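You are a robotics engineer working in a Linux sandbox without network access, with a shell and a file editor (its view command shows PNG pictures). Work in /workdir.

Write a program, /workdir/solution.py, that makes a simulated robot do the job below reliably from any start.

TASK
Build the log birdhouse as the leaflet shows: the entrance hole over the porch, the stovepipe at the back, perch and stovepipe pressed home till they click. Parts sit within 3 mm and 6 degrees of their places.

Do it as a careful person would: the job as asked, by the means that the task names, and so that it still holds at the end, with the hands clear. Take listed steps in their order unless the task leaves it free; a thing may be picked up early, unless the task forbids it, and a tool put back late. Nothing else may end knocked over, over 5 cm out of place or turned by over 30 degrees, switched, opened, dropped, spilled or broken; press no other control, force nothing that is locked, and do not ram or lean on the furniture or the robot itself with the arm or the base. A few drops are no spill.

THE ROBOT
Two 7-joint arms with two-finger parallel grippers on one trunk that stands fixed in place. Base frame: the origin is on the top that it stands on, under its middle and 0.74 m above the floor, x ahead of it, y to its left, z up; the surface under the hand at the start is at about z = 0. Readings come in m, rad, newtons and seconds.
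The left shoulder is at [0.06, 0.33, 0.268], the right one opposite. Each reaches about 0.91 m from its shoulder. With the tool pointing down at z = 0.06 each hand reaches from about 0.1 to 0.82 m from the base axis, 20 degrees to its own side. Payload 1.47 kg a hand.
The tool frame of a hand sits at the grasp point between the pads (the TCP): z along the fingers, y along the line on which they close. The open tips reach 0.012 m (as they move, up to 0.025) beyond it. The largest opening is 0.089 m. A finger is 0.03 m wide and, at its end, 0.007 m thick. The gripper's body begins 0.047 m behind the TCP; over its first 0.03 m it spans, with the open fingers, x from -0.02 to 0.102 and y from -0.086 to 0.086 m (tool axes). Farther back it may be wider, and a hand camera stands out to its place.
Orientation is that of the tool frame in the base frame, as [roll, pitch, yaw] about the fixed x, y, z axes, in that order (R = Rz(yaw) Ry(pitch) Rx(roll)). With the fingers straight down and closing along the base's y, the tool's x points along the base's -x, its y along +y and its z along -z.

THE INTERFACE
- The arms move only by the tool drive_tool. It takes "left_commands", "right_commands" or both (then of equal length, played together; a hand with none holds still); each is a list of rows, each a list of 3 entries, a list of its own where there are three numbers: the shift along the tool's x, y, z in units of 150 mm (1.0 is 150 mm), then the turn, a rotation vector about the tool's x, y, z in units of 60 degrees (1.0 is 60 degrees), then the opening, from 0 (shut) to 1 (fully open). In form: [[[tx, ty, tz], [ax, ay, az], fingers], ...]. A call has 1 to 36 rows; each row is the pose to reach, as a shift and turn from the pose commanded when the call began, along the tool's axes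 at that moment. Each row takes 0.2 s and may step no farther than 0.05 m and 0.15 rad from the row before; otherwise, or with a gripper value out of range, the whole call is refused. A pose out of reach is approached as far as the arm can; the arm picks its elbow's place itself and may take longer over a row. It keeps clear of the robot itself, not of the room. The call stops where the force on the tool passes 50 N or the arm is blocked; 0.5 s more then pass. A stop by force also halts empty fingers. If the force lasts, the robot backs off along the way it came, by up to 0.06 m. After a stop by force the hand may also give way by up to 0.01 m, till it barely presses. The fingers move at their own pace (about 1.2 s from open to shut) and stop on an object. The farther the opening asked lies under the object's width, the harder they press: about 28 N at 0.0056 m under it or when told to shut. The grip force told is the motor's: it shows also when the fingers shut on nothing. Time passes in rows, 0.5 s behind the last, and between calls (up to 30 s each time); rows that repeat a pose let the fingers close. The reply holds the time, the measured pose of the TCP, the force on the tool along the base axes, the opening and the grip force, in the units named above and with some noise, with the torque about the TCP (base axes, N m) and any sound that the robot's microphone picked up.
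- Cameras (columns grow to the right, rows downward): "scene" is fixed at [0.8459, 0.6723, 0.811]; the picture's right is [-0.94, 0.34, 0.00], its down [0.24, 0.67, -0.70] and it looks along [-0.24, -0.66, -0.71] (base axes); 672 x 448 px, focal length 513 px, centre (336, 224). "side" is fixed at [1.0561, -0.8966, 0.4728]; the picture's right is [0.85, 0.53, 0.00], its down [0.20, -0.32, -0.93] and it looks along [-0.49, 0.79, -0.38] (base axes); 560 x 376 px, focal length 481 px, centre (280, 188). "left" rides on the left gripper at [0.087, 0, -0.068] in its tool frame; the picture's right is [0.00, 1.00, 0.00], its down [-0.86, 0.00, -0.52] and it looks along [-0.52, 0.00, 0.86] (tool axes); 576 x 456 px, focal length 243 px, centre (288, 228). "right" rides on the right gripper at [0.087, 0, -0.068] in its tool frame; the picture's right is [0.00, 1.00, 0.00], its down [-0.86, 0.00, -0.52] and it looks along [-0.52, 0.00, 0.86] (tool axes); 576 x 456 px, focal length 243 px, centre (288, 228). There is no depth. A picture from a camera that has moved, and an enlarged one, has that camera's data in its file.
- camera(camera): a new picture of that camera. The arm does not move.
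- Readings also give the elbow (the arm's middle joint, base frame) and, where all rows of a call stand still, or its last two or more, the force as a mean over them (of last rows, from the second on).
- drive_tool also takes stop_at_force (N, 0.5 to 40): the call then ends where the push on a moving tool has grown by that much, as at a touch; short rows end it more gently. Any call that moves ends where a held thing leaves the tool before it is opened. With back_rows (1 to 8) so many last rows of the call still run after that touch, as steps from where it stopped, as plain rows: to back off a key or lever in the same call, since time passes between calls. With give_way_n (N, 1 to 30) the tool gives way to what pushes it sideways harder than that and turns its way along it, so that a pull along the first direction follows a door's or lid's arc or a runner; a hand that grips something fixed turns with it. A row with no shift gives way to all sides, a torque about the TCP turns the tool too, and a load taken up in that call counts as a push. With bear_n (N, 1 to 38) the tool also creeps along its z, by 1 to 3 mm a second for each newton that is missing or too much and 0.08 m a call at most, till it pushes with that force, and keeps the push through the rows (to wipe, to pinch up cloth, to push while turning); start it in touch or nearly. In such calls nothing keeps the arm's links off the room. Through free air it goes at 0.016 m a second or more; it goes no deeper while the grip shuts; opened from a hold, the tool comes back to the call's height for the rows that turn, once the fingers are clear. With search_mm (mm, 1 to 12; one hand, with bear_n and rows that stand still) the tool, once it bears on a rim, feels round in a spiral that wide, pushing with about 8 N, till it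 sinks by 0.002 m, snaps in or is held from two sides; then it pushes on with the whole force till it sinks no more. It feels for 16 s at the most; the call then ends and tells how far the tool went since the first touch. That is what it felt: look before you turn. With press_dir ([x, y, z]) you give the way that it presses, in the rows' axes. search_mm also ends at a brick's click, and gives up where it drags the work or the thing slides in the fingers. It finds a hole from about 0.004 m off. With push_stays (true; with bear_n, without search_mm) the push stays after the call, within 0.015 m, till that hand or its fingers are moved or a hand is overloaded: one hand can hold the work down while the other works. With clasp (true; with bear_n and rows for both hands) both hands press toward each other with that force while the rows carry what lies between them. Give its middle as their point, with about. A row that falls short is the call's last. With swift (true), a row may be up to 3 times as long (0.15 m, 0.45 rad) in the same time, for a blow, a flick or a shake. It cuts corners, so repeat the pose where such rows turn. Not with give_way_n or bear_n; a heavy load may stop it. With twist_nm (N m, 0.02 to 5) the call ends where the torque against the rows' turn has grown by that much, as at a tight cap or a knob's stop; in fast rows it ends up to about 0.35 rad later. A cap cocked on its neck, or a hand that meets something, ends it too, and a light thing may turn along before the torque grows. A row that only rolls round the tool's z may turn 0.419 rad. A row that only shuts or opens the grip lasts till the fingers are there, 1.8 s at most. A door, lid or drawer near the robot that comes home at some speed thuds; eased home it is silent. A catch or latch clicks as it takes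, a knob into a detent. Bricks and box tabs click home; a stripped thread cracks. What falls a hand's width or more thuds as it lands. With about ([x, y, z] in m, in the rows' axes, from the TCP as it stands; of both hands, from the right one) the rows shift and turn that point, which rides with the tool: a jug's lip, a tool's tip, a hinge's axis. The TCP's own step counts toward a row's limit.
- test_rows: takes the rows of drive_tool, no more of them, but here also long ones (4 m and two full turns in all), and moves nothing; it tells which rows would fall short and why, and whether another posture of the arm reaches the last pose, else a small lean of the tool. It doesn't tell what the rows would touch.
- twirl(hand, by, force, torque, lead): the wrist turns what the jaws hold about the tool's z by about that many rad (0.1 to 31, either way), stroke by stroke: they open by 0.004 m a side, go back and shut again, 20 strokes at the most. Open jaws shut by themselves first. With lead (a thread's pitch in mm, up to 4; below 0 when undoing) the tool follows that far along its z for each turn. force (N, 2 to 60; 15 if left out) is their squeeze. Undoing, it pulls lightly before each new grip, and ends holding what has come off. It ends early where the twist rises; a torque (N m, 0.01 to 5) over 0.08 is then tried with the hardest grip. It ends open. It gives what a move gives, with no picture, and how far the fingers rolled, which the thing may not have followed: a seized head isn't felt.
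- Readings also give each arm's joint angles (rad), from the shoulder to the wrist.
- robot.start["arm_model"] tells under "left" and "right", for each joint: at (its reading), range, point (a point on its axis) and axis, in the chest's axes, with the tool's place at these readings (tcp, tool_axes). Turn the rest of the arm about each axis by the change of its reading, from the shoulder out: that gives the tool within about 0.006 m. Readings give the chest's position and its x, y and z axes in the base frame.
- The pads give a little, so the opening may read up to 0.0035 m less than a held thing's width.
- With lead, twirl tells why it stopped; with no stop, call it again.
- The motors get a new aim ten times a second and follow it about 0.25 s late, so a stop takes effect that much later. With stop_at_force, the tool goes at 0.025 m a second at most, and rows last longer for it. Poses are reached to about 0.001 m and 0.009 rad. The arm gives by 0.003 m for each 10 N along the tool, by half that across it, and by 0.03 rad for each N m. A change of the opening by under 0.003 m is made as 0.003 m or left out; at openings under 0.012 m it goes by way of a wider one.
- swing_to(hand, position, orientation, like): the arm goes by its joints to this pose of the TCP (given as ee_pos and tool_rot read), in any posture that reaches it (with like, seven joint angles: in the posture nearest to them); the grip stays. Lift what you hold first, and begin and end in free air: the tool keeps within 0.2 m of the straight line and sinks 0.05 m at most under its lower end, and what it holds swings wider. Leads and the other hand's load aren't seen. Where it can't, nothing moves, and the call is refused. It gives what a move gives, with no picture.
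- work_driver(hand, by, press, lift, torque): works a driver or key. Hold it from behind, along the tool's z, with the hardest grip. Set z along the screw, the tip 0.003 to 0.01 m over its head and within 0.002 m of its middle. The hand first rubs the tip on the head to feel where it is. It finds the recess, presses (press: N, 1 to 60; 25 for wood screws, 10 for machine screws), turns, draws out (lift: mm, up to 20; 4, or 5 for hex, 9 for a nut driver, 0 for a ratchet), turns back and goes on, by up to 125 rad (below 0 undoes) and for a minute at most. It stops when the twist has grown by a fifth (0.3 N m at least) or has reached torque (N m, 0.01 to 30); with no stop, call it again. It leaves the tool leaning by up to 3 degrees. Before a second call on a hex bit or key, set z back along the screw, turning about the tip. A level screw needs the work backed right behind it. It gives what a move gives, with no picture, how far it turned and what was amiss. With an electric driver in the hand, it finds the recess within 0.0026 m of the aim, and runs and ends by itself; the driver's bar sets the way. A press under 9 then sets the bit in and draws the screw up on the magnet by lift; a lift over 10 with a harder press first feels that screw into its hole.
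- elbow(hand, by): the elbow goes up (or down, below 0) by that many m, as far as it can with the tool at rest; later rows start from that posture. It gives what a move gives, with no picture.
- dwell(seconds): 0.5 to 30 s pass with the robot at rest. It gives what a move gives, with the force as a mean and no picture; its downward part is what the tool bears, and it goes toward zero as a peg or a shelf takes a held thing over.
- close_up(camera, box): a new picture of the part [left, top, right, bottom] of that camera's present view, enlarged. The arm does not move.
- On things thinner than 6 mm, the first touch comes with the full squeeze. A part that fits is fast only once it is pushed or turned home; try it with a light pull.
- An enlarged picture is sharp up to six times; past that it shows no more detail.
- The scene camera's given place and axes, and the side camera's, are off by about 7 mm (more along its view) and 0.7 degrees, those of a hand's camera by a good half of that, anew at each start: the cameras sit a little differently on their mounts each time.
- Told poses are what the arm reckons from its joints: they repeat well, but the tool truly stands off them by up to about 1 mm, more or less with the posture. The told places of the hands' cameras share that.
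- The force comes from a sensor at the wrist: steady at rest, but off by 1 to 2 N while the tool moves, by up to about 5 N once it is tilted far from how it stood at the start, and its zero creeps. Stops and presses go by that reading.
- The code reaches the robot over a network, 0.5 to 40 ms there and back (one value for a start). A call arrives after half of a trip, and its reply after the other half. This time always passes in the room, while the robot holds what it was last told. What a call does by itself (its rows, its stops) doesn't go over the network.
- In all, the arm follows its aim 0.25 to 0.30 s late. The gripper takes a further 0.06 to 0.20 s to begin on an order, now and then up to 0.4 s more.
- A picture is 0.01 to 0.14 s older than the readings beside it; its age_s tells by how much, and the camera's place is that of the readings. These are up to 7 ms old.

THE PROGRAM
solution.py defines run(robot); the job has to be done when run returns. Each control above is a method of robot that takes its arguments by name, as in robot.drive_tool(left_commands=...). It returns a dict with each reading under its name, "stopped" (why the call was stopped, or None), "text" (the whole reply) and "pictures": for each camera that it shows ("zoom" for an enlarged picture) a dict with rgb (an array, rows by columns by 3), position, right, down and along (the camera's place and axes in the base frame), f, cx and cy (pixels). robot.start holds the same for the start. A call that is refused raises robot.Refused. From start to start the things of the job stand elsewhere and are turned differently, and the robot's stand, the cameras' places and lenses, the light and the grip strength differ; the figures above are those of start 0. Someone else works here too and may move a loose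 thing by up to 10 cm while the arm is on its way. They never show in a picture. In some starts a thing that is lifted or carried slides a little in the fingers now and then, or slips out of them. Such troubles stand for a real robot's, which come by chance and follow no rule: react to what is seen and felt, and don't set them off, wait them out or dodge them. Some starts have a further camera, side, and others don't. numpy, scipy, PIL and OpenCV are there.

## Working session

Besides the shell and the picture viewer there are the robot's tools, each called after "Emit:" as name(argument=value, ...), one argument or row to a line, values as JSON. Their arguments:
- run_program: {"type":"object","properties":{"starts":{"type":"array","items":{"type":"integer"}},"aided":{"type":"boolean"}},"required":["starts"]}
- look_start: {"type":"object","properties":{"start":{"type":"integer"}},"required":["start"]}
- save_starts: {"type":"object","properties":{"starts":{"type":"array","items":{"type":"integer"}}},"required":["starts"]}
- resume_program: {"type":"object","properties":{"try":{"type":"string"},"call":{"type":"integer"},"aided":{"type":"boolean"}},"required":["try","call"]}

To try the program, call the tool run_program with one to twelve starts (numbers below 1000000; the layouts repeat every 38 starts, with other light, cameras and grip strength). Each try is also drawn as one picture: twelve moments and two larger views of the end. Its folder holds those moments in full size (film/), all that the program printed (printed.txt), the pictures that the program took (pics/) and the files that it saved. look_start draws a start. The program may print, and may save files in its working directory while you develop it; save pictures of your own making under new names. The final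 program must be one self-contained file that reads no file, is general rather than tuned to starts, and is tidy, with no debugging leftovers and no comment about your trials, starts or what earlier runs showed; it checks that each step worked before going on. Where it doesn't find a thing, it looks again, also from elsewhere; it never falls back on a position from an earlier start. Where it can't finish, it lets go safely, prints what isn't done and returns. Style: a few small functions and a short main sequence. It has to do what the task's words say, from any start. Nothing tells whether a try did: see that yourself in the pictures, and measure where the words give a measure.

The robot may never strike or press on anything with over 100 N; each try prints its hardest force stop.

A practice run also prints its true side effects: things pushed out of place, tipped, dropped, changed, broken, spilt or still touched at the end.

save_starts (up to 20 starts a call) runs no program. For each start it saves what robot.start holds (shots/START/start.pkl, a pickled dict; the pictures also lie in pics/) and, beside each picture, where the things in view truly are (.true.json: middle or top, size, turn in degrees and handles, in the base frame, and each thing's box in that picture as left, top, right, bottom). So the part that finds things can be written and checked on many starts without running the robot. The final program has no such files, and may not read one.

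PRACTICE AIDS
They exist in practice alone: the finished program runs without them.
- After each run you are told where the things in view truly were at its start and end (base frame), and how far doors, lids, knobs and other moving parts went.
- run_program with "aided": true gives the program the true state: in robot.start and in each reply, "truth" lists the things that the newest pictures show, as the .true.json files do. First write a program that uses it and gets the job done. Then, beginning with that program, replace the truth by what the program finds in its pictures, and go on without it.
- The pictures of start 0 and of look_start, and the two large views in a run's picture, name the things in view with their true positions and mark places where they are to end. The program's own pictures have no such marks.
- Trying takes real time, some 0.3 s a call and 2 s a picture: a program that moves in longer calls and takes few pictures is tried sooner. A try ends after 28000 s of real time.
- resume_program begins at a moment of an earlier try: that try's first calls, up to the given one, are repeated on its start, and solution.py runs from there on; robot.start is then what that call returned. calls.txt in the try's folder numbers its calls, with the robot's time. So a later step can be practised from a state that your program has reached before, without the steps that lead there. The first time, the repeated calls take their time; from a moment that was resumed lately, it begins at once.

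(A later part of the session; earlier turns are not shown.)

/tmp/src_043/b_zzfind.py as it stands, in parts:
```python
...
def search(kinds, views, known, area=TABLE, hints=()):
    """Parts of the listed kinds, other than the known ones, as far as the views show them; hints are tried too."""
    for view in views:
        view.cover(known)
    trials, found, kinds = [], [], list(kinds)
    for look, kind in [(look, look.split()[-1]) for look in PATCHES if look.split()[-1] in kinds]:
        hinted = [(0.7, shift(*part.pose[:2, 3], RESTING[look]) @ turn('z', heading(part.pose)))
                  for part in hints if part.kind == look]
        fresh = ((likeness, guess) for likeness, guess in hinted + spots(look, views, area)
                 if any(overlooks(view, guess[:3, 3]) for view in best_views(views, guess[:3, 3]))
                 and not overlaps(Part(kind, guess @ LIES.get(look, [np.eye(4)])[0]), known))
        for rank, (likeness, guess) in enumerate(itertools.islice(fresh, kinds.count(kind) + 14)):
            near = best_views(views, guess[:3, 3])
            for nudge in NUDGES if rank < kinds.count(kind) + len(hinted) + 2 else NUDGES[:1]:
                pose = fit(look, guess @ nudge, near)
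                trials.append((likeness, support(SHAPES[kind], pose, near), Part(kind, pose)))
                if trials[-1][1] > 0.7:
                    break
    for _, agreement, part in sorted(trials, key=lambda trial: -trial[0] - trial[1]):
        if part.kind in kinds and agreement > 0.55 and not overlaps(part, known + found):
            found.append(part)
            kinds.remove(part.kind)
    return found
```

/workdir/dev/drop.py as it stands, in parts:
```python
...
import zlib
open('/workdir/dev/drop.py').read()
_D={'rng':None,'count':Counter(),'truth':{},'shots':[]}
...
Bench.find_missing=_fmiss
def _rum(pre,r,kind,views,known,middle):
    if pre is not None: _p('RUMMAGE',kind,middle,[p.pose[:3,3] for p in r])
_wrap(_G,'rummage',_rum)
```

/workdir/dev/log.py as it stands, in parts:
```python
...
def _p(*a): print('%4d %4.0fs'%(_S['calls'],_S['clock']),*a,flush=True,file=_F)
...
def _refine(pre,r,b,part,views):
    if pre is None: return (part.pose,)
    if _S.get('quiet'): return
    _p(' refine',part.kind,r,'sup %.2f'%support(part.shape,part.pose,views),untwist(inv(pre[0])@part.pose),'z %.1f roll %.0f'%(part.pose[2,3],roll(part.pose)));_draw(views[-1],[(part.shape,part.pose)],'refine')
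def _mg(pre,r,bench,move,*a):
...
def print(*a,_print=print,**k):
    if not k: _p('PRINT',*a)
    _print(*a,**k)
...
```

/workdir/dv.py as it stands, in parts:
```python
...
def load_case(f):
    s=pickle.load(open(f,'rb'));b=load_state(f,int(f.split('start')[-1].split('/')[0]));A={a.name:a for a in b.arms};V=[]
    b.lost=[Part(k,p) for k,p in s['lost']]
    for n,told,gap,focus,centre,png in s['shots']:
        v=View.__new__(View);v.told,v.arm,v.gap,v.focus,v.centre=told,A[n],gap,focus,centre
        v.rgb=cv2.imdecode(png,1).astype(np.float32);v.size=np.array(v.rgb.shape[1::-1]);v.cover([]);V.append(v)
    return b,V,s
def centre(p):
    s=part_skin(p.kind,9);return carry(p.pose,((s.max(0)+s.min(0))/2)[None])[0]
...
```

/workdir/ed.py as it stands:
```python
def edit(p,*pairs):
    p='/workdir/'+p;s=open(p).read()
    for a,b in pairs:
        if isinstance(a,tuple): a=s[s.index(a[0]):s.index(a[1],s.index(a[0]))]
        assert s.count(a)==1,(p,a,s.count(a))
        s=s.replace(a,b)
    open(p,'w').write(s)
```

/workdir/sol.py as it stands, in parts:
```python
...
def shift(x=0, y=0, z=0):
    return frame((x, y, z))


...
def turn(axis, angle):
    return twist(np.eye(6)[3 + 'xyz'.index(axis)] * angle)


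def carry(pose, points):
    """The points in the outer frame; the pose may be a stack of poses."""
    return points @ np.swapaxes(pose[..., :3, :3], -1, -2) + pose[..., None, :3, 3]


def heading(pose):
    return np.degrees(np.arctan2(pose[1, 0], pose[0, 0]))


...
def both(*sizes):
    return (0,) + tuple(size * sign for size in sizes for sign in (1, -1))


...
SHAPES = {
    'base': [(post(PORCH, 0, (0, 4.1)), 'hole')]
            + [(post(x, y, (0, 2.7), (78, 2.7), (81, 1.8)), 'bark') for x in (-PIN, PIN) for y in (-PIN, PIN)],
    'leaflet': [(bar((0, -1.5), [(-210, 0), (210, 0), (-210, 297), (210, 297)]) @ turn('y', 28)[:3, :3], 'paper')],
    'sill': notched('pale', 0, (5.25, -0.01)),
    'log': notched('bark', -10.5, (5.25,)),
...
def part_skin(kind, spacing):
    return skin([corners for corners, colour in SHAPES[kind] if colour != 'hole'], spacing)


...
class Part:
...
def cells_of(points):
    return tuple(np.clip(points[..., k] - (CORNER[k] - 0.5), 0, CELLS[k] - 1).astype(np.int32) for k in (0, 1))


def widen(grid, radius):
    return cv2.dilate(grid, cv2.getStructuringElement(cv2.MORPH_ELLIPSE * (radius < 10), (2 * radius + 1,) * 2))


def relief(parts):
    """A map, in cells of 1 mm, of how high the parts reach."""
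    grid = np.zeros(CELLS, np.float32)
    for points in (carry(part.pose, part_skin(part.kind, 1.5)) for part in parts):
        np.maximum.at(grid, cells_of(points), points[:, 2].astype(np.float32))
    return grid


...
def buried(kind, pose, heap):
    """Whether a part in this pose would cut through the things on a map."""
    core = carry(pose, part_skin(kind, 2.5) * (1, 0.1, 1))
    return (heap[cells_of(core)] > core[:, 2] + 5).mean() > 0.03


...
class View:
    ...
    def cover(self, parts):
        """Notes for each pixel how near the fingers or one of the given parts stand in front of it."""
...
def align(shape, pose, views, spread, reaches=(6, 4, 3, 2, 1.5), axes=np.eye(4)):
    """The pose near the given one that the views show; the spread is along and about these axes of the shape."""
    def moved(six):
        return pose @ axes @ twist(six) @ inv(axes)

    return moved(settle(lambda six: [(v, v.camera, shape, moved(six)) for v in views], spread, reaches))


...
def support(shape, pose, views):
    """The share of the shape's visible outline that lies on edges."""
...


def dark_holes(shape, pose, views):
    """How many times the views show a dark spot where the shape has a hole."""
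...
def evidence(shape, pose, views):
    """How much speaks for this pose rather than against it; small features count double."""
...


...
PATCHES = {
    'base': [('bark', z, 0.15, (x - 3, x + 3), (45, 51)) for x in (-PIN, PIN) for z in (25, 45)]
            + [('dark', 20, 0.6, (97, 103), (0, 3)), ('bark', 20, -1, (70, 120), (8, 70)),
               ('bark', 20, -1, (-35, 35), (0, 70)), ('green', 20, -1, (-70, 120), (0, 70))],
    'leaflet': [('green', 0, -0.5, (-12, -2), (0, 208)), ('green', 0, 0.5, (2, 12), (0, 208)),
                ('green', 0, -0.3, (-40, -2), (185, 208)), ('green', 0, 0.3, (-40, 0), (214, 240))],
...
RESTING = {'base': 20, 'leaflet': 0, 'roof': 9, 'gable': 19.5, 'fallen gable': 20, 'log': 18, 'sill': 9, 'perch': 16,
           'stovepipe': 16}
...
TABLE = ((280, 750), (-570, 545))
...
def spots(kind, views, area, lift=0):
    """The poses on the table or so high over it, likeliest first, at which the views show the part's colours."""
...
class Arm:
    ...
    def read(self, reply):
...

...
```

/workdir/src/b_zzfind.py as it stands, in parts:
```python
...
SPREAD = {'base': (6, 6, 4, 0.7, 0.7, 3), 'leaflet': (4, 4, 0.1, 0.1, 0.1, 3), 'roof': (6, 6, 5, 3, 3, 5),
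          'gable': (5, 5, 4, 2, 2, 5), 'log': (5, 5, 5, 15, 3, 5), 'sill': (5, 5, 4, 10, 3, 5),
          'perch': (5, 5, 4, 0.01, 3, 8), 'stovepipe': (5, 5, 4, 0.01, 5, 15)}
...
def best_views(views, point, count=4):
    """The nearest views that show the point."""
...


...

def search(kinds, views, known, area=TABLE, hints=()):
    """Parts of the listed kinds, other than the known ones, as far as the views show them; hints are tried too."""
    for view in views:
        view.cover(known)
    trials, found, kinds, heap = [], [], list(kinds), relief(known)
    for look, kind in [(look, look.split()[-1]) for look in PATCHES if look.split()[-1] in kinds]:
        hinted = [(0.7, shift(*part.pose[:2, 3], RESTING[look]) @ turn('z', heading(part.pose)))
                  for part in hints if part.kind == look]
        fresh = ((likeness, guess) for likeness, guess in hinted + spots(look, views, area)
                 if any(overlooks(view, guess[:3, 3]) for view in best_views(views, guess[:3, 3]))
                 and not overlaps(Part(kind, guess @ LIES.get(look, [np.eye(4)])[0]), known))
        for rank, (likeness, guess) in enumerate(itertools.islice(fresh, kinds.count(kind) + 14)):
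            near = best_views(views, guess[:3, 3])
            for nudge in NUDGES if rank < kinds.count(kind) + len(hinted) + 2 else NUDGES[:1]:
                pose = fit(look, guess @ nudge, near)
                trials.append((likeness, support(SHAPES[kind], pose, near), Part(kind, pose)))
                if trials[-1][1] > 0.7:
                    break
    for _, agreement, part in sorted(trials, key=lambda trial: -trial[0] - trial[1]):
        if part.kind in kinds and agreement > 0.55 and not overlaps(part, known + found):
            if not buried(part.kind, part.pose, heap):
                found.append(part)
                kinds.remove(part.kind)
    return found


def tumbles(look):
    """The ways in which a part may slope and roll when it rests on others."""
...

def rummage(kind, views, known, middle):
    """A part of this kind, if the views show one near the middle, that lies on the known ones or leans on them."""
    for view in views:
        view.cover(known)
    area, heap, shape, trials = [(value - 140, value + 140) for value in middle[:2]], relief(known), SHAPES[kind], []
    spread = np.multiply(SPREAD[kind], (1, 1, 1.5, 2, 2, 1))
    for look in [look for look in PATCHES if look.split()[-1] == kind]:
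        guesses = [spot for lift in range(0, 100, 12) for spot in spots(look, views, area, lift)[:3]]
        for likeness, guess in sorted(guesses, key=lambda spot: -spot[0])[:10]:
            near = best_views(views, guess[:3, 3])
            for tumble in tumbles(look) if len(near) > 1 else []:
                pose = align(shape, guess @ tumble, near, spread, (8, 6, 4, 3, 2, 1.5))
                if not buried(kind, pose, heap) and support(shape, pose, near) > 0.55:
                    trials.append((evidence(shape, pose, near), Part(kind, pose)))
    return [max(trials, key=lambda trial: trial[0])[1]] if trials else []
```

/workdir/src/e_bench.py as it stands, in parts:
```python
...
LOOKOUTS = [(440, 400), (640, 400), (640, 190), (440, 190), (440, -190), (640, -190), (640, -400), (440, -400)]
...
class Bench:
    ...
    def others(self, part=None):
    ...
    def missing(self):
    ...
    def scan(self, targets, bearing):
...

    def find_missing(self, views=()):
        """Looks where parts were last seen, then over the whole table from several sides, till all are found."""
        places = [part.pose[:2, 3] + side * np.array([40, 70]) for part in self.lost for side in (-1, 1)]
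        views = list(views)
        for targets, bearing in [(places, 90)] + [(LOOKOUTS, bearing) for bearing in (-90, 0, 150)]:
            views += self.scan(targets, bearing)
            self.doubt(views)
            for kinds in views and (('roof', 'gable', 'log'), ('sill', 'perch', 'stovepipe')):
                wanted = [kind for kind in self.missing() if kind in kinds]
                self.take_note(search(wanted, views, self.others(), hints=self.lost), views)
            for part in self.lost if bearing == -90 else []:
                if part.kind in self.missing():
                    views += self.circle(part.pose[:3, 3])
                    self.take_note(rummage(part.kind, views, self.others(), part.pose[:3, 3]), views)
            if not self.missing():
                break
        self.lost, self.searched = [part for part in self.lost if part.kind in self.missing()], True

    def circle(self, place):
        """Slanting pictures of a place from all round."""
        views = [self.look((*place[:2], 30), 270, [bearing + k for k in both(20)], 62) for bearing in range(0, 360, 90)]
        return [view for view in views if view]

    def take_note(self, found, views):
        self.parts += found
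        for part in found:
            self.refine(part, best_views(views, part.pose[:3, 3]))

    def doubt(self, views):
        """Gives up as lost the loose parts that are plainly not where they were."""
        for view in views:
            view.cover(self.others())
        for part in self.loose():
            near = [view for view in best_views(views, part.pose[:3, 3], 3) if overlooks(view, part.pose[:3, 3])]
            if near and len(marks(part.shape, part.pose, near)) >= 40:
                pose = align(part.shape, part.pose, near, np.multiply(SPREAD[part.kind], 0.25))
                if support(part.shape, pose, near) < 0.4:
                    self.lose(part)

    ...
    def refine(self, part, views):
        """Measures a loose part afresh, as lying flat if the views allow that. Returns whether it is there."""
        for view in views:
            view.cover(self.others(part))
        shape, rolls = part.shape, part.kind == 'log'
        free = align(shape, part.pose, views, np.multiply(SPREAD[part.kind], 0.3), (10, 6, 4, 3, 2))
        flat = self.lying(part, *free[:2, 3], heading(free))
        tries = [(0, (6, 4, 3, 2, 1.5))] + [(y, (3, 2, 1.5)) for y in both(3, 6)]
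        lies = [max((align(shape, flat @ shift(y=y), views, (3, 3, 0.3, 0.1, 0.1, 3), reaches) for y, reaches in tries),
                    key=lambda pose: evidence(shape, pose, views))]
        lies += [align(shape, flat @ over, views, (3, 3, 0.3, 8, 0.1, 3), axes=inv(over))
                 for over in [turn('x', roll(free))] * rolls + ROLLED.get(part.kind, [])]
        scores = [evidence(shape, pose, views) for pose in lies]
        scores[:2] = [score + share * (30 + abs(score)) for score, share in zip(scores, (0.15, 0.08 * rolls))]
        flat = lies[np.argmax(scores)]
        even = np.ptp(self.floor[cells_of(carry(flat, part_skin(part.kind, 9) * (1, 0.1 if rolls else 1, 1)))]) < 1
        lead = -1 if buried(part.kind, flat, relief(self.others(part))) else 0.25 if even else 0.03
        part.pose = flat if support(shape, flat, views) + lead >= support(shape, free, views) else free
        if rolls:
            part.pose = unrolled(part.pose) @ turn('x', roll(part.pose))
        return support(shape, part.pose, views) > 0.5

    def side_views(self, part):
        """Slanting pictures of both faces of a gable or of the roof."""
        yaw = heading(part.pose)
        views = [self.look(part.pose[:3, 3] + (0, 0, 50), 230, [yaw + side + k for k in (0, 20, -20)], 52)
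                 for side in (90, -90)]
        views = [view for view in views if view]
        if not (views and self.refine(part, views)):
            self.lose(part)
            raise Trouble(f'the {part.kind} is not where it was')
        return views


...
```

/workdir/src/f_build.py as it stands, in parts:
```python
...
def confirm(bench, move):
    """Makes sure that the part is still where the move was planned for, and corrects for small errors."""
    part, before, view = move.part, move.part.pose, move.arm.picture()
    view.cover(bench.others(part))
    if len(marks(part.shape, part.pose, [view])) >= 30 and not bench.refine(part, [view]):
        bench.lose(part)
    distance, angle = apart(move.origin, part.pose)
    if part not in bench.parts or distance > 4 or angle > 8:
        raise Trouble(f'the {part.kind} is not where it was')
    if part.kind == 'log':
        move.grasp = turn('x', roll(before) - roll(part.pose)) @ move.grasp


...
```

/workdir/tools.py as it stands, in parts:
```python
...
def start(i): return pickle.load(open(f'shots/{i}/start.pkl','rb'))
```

View /workdir/v/a.png

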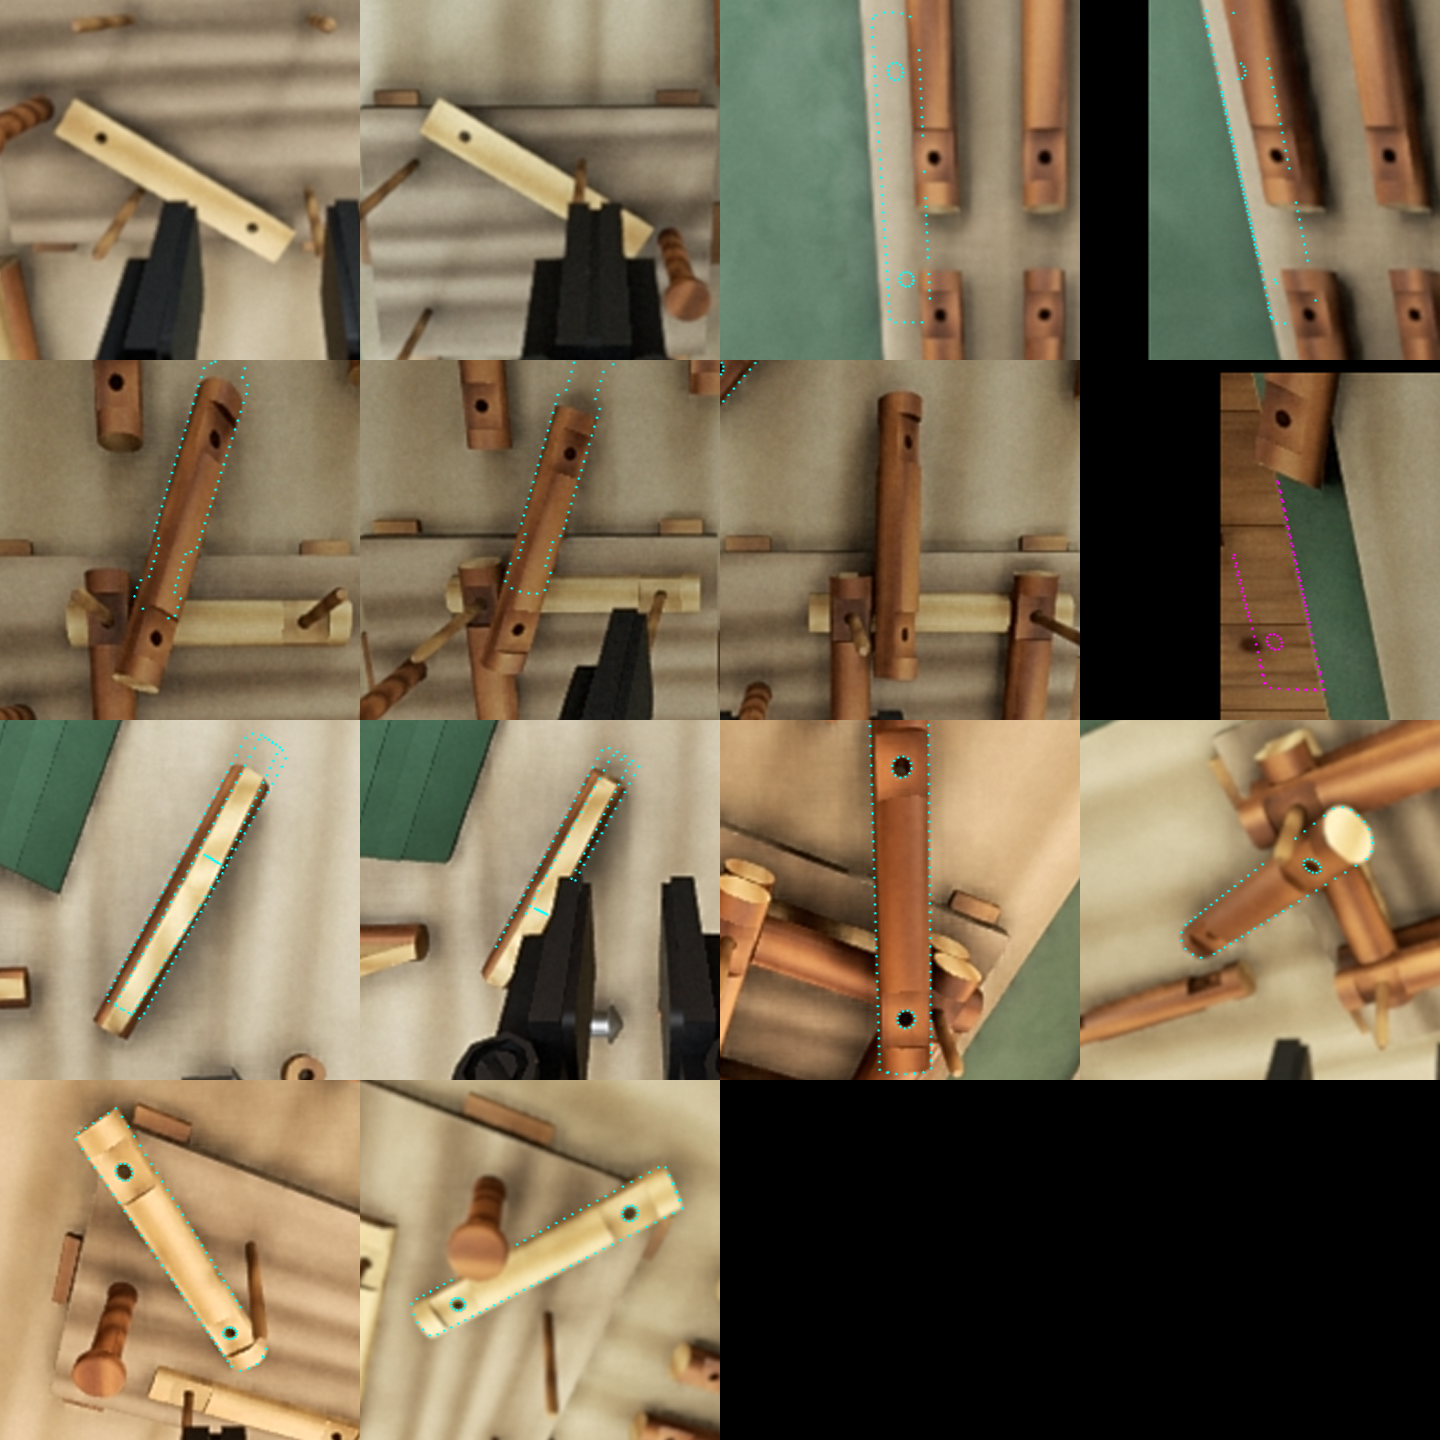

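```bash
cd /workdir; cat > /tmp/e.py <<'EOF'
from ed import edit
s=open('/workdir/src/b_zzfind.py').read()
s=s[:s.index('def rummage')]+'''def rummage(kind, views, known, floor, middle):
    """A part of this kind near the middle, if the views show one; it may lie on the known ones or lean on them."""
    for view in views:
        view.cover(known)
    area, shape = [(value - 140, value + 140) for value in middle[:2]], SHAPES[kind]
    heap, spread = relief(known), np.multiply(SPREAD[kind], (1, 1, 1.5, 2, 2, 1))
    tops, trials = np.maximum(floor, heap), []

    def attempt(guesses):
        for guess in guesses:
            near = best_views(views, guess[:3, 3])
            pose = align(shape, guess, near, spread, (8, 6, 4, 3, 2, 1.5))
            points = carry(pose, part_skin(kind, 2.5))
            if (points[:, 2] - tops[cells_of(points)]).min() < 6 and not buried(kind, pose, heap):
                trials.append((evidence(shape, pose, near), support(shape, pose, near), pose))
        return max(trials, key=lambda trial: trial[0], default=(0, 0, None))[1:]

    starts = [(likeness, guess, look) for look in PATCHES if look.split()[-1] == kind
              for lift in range(0, 100, 12) for likeness, guess in spots(look, views, area, lift)[:3]]
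    agreement, pose = 0, None
    for rank, (_, guess, look) in enumerate(sorted(starts, key=lambda start: -start[0])[:14]):
        if agreement < 0.75 or rank < 3:
            agreement, pose = attempt(guess @ tumble for tumble in tumbles(look))
    if agreement > 0.45:
        agreement, pose = attempt([pose @ shift(x) for x in both(6, 12, 20, 30)])
    return Part(kind, pose) if agreement > 0.6 else None
'''
s=s.replace("trials, found, kinds, heap = [], [], list(kinds), relief(known)","trials, found, kinds = [], [], list(kinds)")
s=s.replace("""            if not buried(part.kind, part.pose, heap):
                found.append(part)
                kinds.remove(part.kind)
""","""            found.append(part)
            kinds.remove(part.kind)
""")
s=s.replace('''def search(kinds, views, known, area=TABLE, hints=()):
    """Parts of the listed kinds, other than the known ones, as far as the views show them; hints are tried too."""''','''def search(kinds, views, known, area=TABLE):
    """Parts of the listed kinds that lie flat and clear of the known ones, as far as the views show them."""''')
s=s.replace("""        hinted = [(0.7, shift(*part.pose[:2, 3], RESTING[look]) @ turn('z', heading(part.pose)))
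                  for part in hints if part.kind == look]
""","").replace("hinted + spots","spots").replace(" + len(hinted) + 2"," + 2")
open('/workdir/src/b_zzfind.py','w').write(s)
edit('src/e_bench.py',
(("    def find_missing","    def doubt"),'''    def find_missing(self, views=()):
        """Looks where parts were last seen, then over the whole table from several sides, till all are found."""
        first, views = bool(views), list(views)
        for part in self.lost:
            self.inspect(part, views)
        for bearing in (None, -90, 0, 150):
            if bearing is not None and self.missing():
                views += self.scan(LOOKOUTS, bearing)
                self.doubt(views)
            for kinds in views and (('roof', 'gable', 'log'), ('sill', 'perch', 'stovepipe')):
                for part in search([kind for kind in self.missing() if kind in kinds], views, self.others()):
                    if self.refine(part, best_views(views, part.pose[:3, 3])) > 0.65 and first:
                        self.parts.append(part)
                    else:
                        self.inspect(part, views)
        self.lost, self.searched = [part for part in self.lost if part.kind in self.missing()], True

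    def inspect(self, hint, views):
        """Adds slanting pictures from all round the hint to the views, and finds a missing part of its kind there."""
        if hint.kind in self.missing():
            middle = hint.pose[:3, 3] * (1, 1, 0) + (0, 0, 30)
            around = [self.look(middle, 270, [bearing + k for k in both(25)], 62) for bearing in range(0, 360, 90)]
            views += [view for view in around if view]
            views += self.scan([middle[:2]] * (around.count(None) > 1), 90)
            self.doubt(views)
            part = rummage(hint.kind, views, self.others(), self.floor, middle)
            if part:
                self.parts.append(part)
                self.refine(part, best_views(views, part.pose[:3, 3]))

'''),
('"""Measures a loose part afresh, as lying flat if the views allow that. Returns whether it is there."""','"""Measures a loose part afresh, as lying flat if the views allow that. Returns how well they agree."""'),
("return support(shape, part.pose, views) > 0.5","return support(shape, part.pose, views)"),
("if not (views and self.refine(part, views)):","if not views or self.refine(part, views) < 0.5:"),
("""        lead = -1 if buried(part.kind, flat, relief(self.others(part))) else 0.25 if even else 0.03
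""","""        alike = rolls or flat[2, :3] @ free[2, :3] > 0.7
        lead = -1 if buried(part.kind, flat, relief(self.others(part))) else 0.25 if even and alike else 0.03
"""))
edit('src/f_build.py',(">= 30 and not bench.refine(part, [view]):",">= 30 and bench.refine(part, [view]) < 0.5:"))
edit('dev/drop.py',("def _rum(pre,r,kind,views,known,middle):","def _rum(pre,r,kind,views,known,floor,middle):"),("[p.pose[:3,3] for p in r])","r and (r.pose[:3,3],'%.2f'%support(r.shape,r.pose,best_views(views,r.pose[:3,3]))))"))
edit('dev/log.py',("_p(' refine',part.kind,r,","_p(' refine',part.kind,"))
EOF
python3 /tmp/e.py; python3 build.py log drop
cat > t_r.py <<'EOF'
from dv import *
def show(p,V): return (p.kind,*centre(p).round().astype(int).tolist(),round(heading(p.pose)),round(np.degrees(np.arccos(np.clip(p.pose[2,2],-1,1)))),'%.2f'%support(p.shape,p.pose,best_views(V,p.pose[:3,3])))
if __name__=='__main__':
  for f in sys.argv[1:]:
    t=time.time();b,V,s=load_case(f);old=list(b.parts)
    b.scan=lambda *a:[];b.look=lambda *a,**k:None
    got=[]
    for p in b.lost: b.inspect(p,V)
    for v in V: v.cover([])
    print(f[5:-4],len(V),'%.0fs'%(time.time()-t),b.missing(),[show(p,V) for p in b.parts if p not in old],'| truth',[(t['name'][-5:],*(np.multiply(t['centre'],1000)).round().astype(int).tolist(),t['yaw'],t['tilt']) for t in s['truth']] or [(k,*centre(Part(k,T)).round().tolist()) for k,T in s['found']],flush=True)
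EOF
(python3 t_r.py runs/045_start4[37]/case* > /tmp/o1 2>&1 &  python3 t_r.py runs/045_start4[48]/case* > /tmp/o2 2>&1; wait; cat /tmp/o1 /tmp/o2)
```

```text
045_start43/case0090 2 4s [] [('perch', 500, 149, 24, -100, 16, '0.93')] | truth [('perch', 499.0, 148.0, 17.0)]
045_start43/case0199 1 10s [] [('sill', 684, 48, 14, 89, 0, '0.72')] | truth [('l log', 685, 49, 14, 89.0, 0)]
045_start43/case0225 14 31s [] [('sill', 541, 17, 25, 139, 0, '0.72')] | truth [('l log', 542, 17, 26, 140.0, 0)]
045_start43/case0396 2 5s [] [('log', 507, -152, 20, 90, 89, '0.91')] | truth [('d log', 508, -152, 20, 90.0, 90)]
045_start43/case0516 14 9s [] [('log', 450, -36, 48, 113, 25, '0.87')] | truth [('d log', 451, -36, 49, 113.0, 155)]
045_start43/case0747 2 9s ['log'] [] | truth [('d log', 550, -214, 20, -154.0, 90)]
045_start43/case0836 2 16s [] [('gable', 523, 213, 16, 159, 97, '0.71')] | truth [('gable', 524, 213, 18, 159.0, 95)]
045_start43/case0916 2 10s [] [('gable', 557, -152, 48, 120, 0, '0.81')] | truth [('gable', 558, -152, 49, -60.0, 0)]
045_start43/case0954 2 10s [] [('gable', 548, -136, 48, 120, 0, '0.82')] | truth [('gable', 549, -136, 49, -60.0, 0)]
045_start43/case0991 2 10s [] [('gable', 548, -136, 48, 120, 0, '0.82')] | truth [('gable', 548, -136, 49, -60.0, 0)]
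045_start47/case0114 1 5s [] [('sill', 704, 52, 10, 90, 147, '0.99')] | truth [('l log', 701, 51, 14, 90.0, 0)]
045_start47/case0139 2 7s [] [('sill', 629, -50, 9, 89, 144, '0.81')] | truth [('l log', 632, -51, 14, 89.0, 0)]
045_start47/case0163 10 11s [] [('sill', 490, -9, 25, 147, 178, '0.93')] | truth [('l log', 489, -10, 26, 147.0, 180)]
045_start47/case0301 2 7s [] [('sill', 630, -48, 14, 78, 180, '0.97')] | truth [('l log', 631, -49, 14, -102.0, 180), ('l log', 486, -11, 26, 147.0, 180)]
045_start44/case0088 2 5s [] [('perch', 562, 59, 17, 31, 3, '1.00'), ('stovepipe', 586, 131, 18, 5, 7, '0.83')] | truth [('perch', 562.0, 59.0, 17.0), ('stovepipe', 586.0, 131.0, 18.0)]
045_start44/case0143 2 8s [] [('sill', 609, -33, 20, 114, 171, '0.76')] | truth [('l log', 608, -32, 26, 114.0, 2)]
045_start44/case0349 2 5s [] [('log', 586, -155, 20, 8, 51, '0.82')] | truth [('d log', 586, -155, 20, 9.0, 42)]
045_start44/case0425 2 5s [] [('log', 458, -297, 20, 114, 0, '0.86')] | truth [('d log', 457, -296, 20, 115.0, 0)]
045_start44/case0473 2 5s [] [('log', 598, -230, 20, 0, 0, '0.72')] | truth [('d log', 597, -229, 20, -180.0, 0)]
045_start44/case0497 2 10s [] [('log', 589, -174, 20, 15, 43, '0.74'), ('log', 520, -168, 20, 16, 42, '0.81')] | truth [('d log', 589, -173, 20, 16.0, 42), ('d log', 520, -167, 20, -164.0, 42)]
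045_start44/case0753 2 10s [] [('gable', 562, 226, 48, 60, 0, '0.93')] | truth [('gable', 561, 227, 49, -119.0, 0)]
045_start44/case0784 2 11s [] [('gable', 562, 225, 48, 60, 0, '0.94')] | truth [('gable', 561, 227, 49, -119.0, 0)]
045_start44/case0814 2 13s [] [('gable', 562, 226, 48, 60, 0, '0.91')] | truth [('gable', 561, 227, 49, -119.0, 0)]
045_start44/case0978 2 2s ['stovepipe'] [] | truth [('stovepipe', 463.0, 130.0, 18.0)]
045_start48/case0087 2 3s [] [('perch', 566, -20, 28, -100, 3, '0.93')] | truth [('perch', 566.0, -20.0, 28.0)]
045_start48/case0266 2 5s [] [('log', 481, -133, 34, 73, 48, '0.91')] | truth [('d log', 480, -133, 35, 73.0, 45), ('d log', 389, -278, 20, 90.0, 0)]
045_start48/case0496 2 9s [] [('log', 548, -255, 20, 47, 0, '0.95'), ('log', 493, -141, 41, 87, 36, '0.81')] | truth [('d log', 547, -256, 20, 47.0, 0), ('d log', 490, -138, 35, 89.0, 48), ('d log', 390, -278, 20, 90.0, 0)]
```

```bash
cd /workdir; python3 - <<'EOF'
from ed import edit
edit('src/b_zzfind.py',("""    tops, trials = np.maximum(floor, heap), []
""","""    tops, bottom, trials = np.maximum(floor, heap), -widen(-floor, 9), []
"""),
("""            if (points[:, 2] - tops[cells_of(points)]).min() < 6 and not buried(kind, pose, heap):
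""","""            over, sunk = (points[:, 2] - tops[cells_of(points)]).min(), (bottom[cells_of(points)] - points[:, 2]).max()
            if over < 6 and sunk < 4 and not buried(kind, pose, heap):
"""))
EOF
python3 build.py log drop; python3 t_r.py runs/045_start47/case01[13]* runs/045_start44/case0143*  runs/045_start43/case0199* runs/045_start48/case0087*; awk 'length>120' src/*.py
```

```text
045_start47/case0114 1 5s [] [('sill', 702, 52, 14, 90, 0, '0.96')] | truth [('l log', 701, 51, 14, 90.0, 0)]
045_start47/case0139 2 10s [] [('sill', 633, -50, 14, 89, 0, '0.71')] | truth [('l log', 632, -51, 14, 89.0, 0)]
045_start44/case0143 2 15s [] [('sill', 609, -33, 26, 114, 10, '0.72')] | truth [('l log', 608, -32, 26, 114.0, 2)]
045_start43/case0199 1 12s [] [('sill', 685, 48, 14, 89, 0, '0.68')] | truth [('l log', 685, 49, 14, 89.0, 0)]
045_start48/case0087 2 4s [] [('perch', 566, -21, 28, -100, 3, '0.93')] | truth [('perch', 566.0, -20.0, 28.0)]
```

```bash
cd /workdir; python3 - <<'EOF'
from ed import edit
edit('src/b_zzfind.py',("""                trials.append((evidence(shape, pose, near), support(shape, pose, near), pose))
""","""                agreement = support(shape, pose, near) + 0.02 * dark_holes(shape, pose, near)
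                trials.append((evidence(shape, pose, near), agreement, pose))
"""),("if agreement < 0.75 or rank < 3","if agreement < 0.8 or rank < 3"))
EOF
python3 build.py log drop
```

```text
(no output)
```

Emit:
run_program(
  starts=[47,48,50,51],
  aided=true,
)

```text
start 47: the program ran to its end; ended at 1785 s after 1125 calls; force stops 0; side effects: none; picture: runs/046_start47/film.png
truly, at the start (base frame, m): split sill log middle [0.716, 0.053, 0.012], turned 77.0 degrees; split sill log middle [0.634, -0.05, 0.014], turned 90.0 degrees; notched log middle [0.67, -0.25, 0.02], turned 90.0 degrees; notched log middle [0.67, -0.42, 0.02], turned 90.0 degrees; notched log middle [0.616, -0.25, 0.02], turned 90.0 degrees; notched log middle [0.616, -0.42, 0.02], turned 90.0 degrees; notched log middle [0.562, -0.25, 0.02], turned 90.0 degrees; notched log middle [0.562, -0.42, 0.02], turned 90.0 degrees; notched log middle [0.508, -0.25, 0.02], turned 90.0 degrees; notched log middle [0.508, -0.42, 0.02], turned 90.0 degrees; notched log middle [0.454, -0.25, 0.02], turned 90.0 degrees; notched log middle [0.454, -0.42, 0.02], turned 90.0 degrees; notched log middle [0.4, -0.25, 0.02], turned 90.0 degrees; notched log middle [0.4, -0.42, 0.02], turned 90.0 degrees; entrance gable middle [0.594, 0.113, 0.049], turned 95.0 degrees; plain gable middle [0.418, 0.176, 0.049], turned -178.0 degrees
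truly, at the end (base frame, m): split sill log middle [0.464, -0.098, 0.026], turned 0.0 degrees; split sill log middle [0.465, -0.002, 0.026], turned 0.0 degrees; notched log middle [0.417, -0.048, 0.054], turned 90.0 degrees; notched log middle [0.465, -0.097, 0.086], turned 180.0 degrees; notched log middle [0.513, -0.049, 0.054], turned -90.0 degrees; notched log middle [0.465, -0.002, 0.086], turned 180.0 degrees; notched log middle [0.513, -0.05, 0.032], turned -90.0 degrees; notched log middle [0.513, -0.049, 0.075], turned -90.0 degrees; notched log middle [0.464, -0.097, 0.043], turned 0.0 degrees; notched log middle [0.464, -0.097, 0.065], turned 180.0 degrees; notched log middle [0.465, -0.001, 0.043], turned 0.0 degrees; notched log middle [0.465, -0.001, 0.065], turned 180.0 degrees; notched log middle [0.417, -0.049, 0.032], turned 90.0 degrees; notched log middle [0.417, -0.048, 0.075], turned -90.0 degrees; entrance gable middle [0.513, -0.05, 0.126], turned 90.0 degrees; plain gable middle [0.417, -0.049, 0.126], turned 90.0 degrees
perch: the left arm was stopped (stopped in row 4 (left hand): the held thing left the tool; the commanded pose is now the measured one)
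perch: the perch is not in its place
perch: injected
sill: injected
sill: the right arm was stopped (stopped in row 6 (right hand): the held thing left the tool; the commanded pose is now the measured one)
sill: the sill is not where it was
sill: injected
sill: the sill is not in the fingers
log: injected
log: the log is not where it was
log: injected
log: injected
log: the log is not where it was
plain gable: injected
plain gable: the gable did not go all the way down
stovepipe: the left arm was stopped (stopped in row 1 (left hand): the held thing left the tool; the commanded pose is now the measured one)
END real 2911 leant 0

start 48: the program ran to its end; ended at 1173 s after 802 calls; force stops 0; side effects: none; picture: runs/046_start48/film.png
truly, at the start (base frame, m): split sill log middle [0.686, -0.05, 0.014], turned 90.0 degrees; split sill log middle [0.634, -0.05, 0.014], turned 90.0 degrees; notched log middle [0.696, -0.22, 0.02], turned 130.0 degrees; notched log middle [0.694, -0.481, 0.02], turned -113.0 degrees; notched log middle [0.616, -0.25, 0.02], turned 90.0 degrees; notched log middle [0.616, -0.42, 0.02], turned 90.0 degrees; notched log middle [0.56, -0.224, 0.02], turned -90.0 degrees; notched log middle [0.562, -0.42, 0.02], turned 90.0 degrees; notched log middle [0.508, -0.25, 0.02], turned 90.0 degrees; notched log middle [0.508, -0.42, 0.02], turned 90.0 degrees; notched log middle [0.454, -0.25, 0.02], turned 90.0 degrees; notched log middle [0.454, -0.42, 0.02], turned 90.0 degrees; notched log middle [0.4, -0.25, 0.02], turned 90.0 degrees; notched log middle [0.371, -0.404, 0.02], turned -138.0 degrees; entrance gable middle [0.553, 0.112, 0.049], turned -112.0 degrees; plain gable middle [0.402, 0.147, 0.049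], turned 163.0 degrees
truly, at the end (base frame, m): split sill log middle [0.465, -0.098, 0.026], turned 0.0 degrees; split sill log middle [0.465, -0.002, 0.026], turned 0.0 degrees; notched log middle [0.416, -0.051, 0.054], turned 90.0 degrees; notched log middle [0.465, -0.099, 0.086], turned 180.0 degrees; notched log middle [0.513, -0.05, 0.054], turned -90.0 degrees; notched log middle [0.465, -0.002, 0.086], turned -180.0 degrees; notched log middle [0.513, -0.05, 0.032], turned 90.0 degrees; notched log middle [0.417, -0.05, 0.075], turned 90.0 degrees; notched log middle [0.464, -0.098, 0.043], turned 1.0 degrees; notched log middle [0.513, -0.051, 0.075], turned -90.0 degrees; notched log middle [0.465, -0.002, 0.043], turned 0.0 degrees; notched log middle [0.464, -0.098, 0.065], turned -180.0 degrees; notched log middle [0.416, -0.051, 0.032], turned 90.0 degrees; notched log middle [0.465, -0.002, 0.065], turned 180.0 degrees; entrance gable middle [0.513, -0.05, 0.126], turned -90.0 degrees; plain gable middle [0.417, -0.051, 0.126], turned 90.0 degrees
log: injected
log: injected
log: injected
log: injected
log: injected
stovepipe: injected
END real 1720 leant 0

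start 50: the program ran to its end; ended at 1547 s after 984 calls; force stops 0; side effects: none; picture: runs/046_start50/film.png
truly, at the start (base frame, m): split sill log middle [0.695, 0.144, 0.014], turned 86.0 degrees; split sill log middle [0.634, 0.05, 0.014], turned 90.0 degrees; notched log middle [0.681, -0.086, 0.02], turned 98.0 degrees; notched log middle [0.724, -0.316, 0.011], turned 90.0 degrees; notched log middle [0.616, -0.15, 0.02], turned 90.0 degrees; notched log middle [0.616, -0.32, 0.02], turned 90.0 degrees; notched log middle [0.562, -0.15, 0.02], turned 90.0 degrees; notched log middle [0.562, -0.32, 0.02], turned 90.0 degrees; notched log middle [0.508, -0.15, 0.02], turned 90.0 degrees; notched log middle [0.508, -0.32, 0.02], turned 90.0 degrees; notched log middle [0.454, -0.15, 0.02], turned 90.0 degrees; notched log middle [0.454, -0.32, 0.02], turned 90.0 degrees; notched log middle [0.4, -0.15, 0.02], turned 90.0 degrees; notched log middle [0.37, -0.301, 0.02], turned 40.0 degrees; entrance gable middle [0.55, 0.452, 0.049], turned -65.0 degrees; plain gable middle [0.465, 0.245, 0.049], turned -180.0 degrees
truly, at the end (base frame, m): split sill log middle [0.464, 0.002, 0.026], turned 0.0 degrees; split sill log middle [0.465, 0.098, 0.026], turned 0.0 degrees; notched log middle [0.513, 0.05, 0.054], turned 90.0 degrees; notched log middle [0.464, 0.002, 0.086], turned -180.0 degrees; notched log middle [0.417, 0.05, 0.054], turned 91.0 degrees; notched log middle [0.465, 0.098, 0.086], turned -180.0 degrees; notched log middle [0.465, 0.002, 0.043], turned 0.0 degrees; notched log middle [0.416, 0.05, 0.075], turned 90.0 degrees; notched log middle [0.513, 0.05, 0.032], turned -90.0 degrees; notched log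 middle [0.513, 0.05, 0.075], turned -90.0 degrees; notched log middle [0.465, 0.099, 0.043], turned 0.0 degrees; notched log middle [0.465, 0.002, 0.065], turned -180.0 degrees; notched log middle [0.416, 0.05, 0.032], turned 90.0 degrees; notched log middle [0.464, 0.098, 0.065], turned 0.0 degrees; entrance gable middle [0.513, 0.05, 0.126], turned -90.0 degrees; plain gable middle [0.416, 0.051, 0.126], turned 90.0 degrees
perch: injected
sill: injected
sill: the sill is not where it was
log: injected
log: injected
log: injected
log: the log is not where it was
entrance gable: injected
plain gable: injected
stovepipe: injected
END real 2230 leant 0

start 51: the program ran to its end; ended at 1577 s after 1077 calls; force stops 0; side effects: none; picture: runs/046_start51/film.png
truly, at the start (base frame, m): split sill log middle [0.686, -0.05, 0.014], turned 90.0 degrees; split sill log middle [0.634, -0.05, 0.014], turned 90.0 degrees; notched log middle [0.67, -0.25, 0.02], turned 90.0 degrees; notched log middle [0.67, -0.42, 0.02], turned 90.0 degrees; notched log middle [0.616, -0.25, 0.02], turned 90.0 degrees; notched log middle [0.616, -0.42, 0.02], turned 90.0 degrees; notched log middle [0.562, -0.25, 0.02], turned 90.0 degrees; notched log middle [0.562, -0.42, 0.02], turned 90.0 degrees; notched log middle [0.508, -0.25, 0.02], turned 90.0 degrees; notched log middle [0.508, -0.42, 0.02], turned 90.0 degrees; notched log middle [0.454, -0.25, 0.02], turned 90.0 degrees; notched log middle [0.454, -0.42, 0.02], turned 90.0 degrees; notched log middle [0.375, -0.255, 0.02], turned -83.0 degrees; notched log middle [0.4, -0.458, 0.02], turned 81.0 degrees; entrance gable middle [0.465, 0.085, 0.049], turned -180.0 degrees; plain gable middle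 [0.465, 0.145, 0.049], turned -180.0 degrees
truly, at the end (base frame, m): split sill log middle [0.466, -0.001, 0.026], turned 0.0 degrees; split sill log middle [0.466, -0.096, 0.026], turned 0.0 degrees; notched log middle [0.514, -0.049, 0.054], turned -90.0 degrees; notched log middle [0.475, -0.031, 0.071], turned -129.0 degrees; notched log middle [0.479, -0.229, 0.02], turned 30.0 degrees; notched log middle [0.515, -0.048, 0.076], turned -90.0 degrees; notched log middle [0.466, -0.001, 0.043], turned 0.0 degrees; notched log middle [0.466, -0.096, 0.065], turned 180.0 degrees; notched log middle [0.515, -0.049, 0.032], turned -90.0 degrees; notched log middle [0.466, 0.0, 0.065], turned 180.0 degrees; notched log middle [0.417, -0.049, 0.032], turned 90.0 degrees; notched log middle [0.418, -0.049, 0.054], turned -91.0 degrees; notched log middle [0.466, -0.098, 0.043], turned 180.0 degrees; notched log middle [0.419, -0.048, 0.076], turned -90.0 degrees; entrance gable middle [0.465, 0.085, 0.049], turned 180.0 degrees; plain gable middle [0.465, 0.145, 0.049], turned 180.0 degrees
perch: injected
sill: injected
sill: the sill is not where it was
log: injected
log: the log is not in its place
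log: injected
log: injected
log: injected
log: the log did not go over the pins
log: the log did not go over the pins
log: the log did not go over the pins
log: the log did not go over the pins
log: the log did not go over the pins
Stopped: the log could not be put in. Not put in: log, log, entrance gable, plain gable, roof, stovepipe.
END real 2930 leant 0
```

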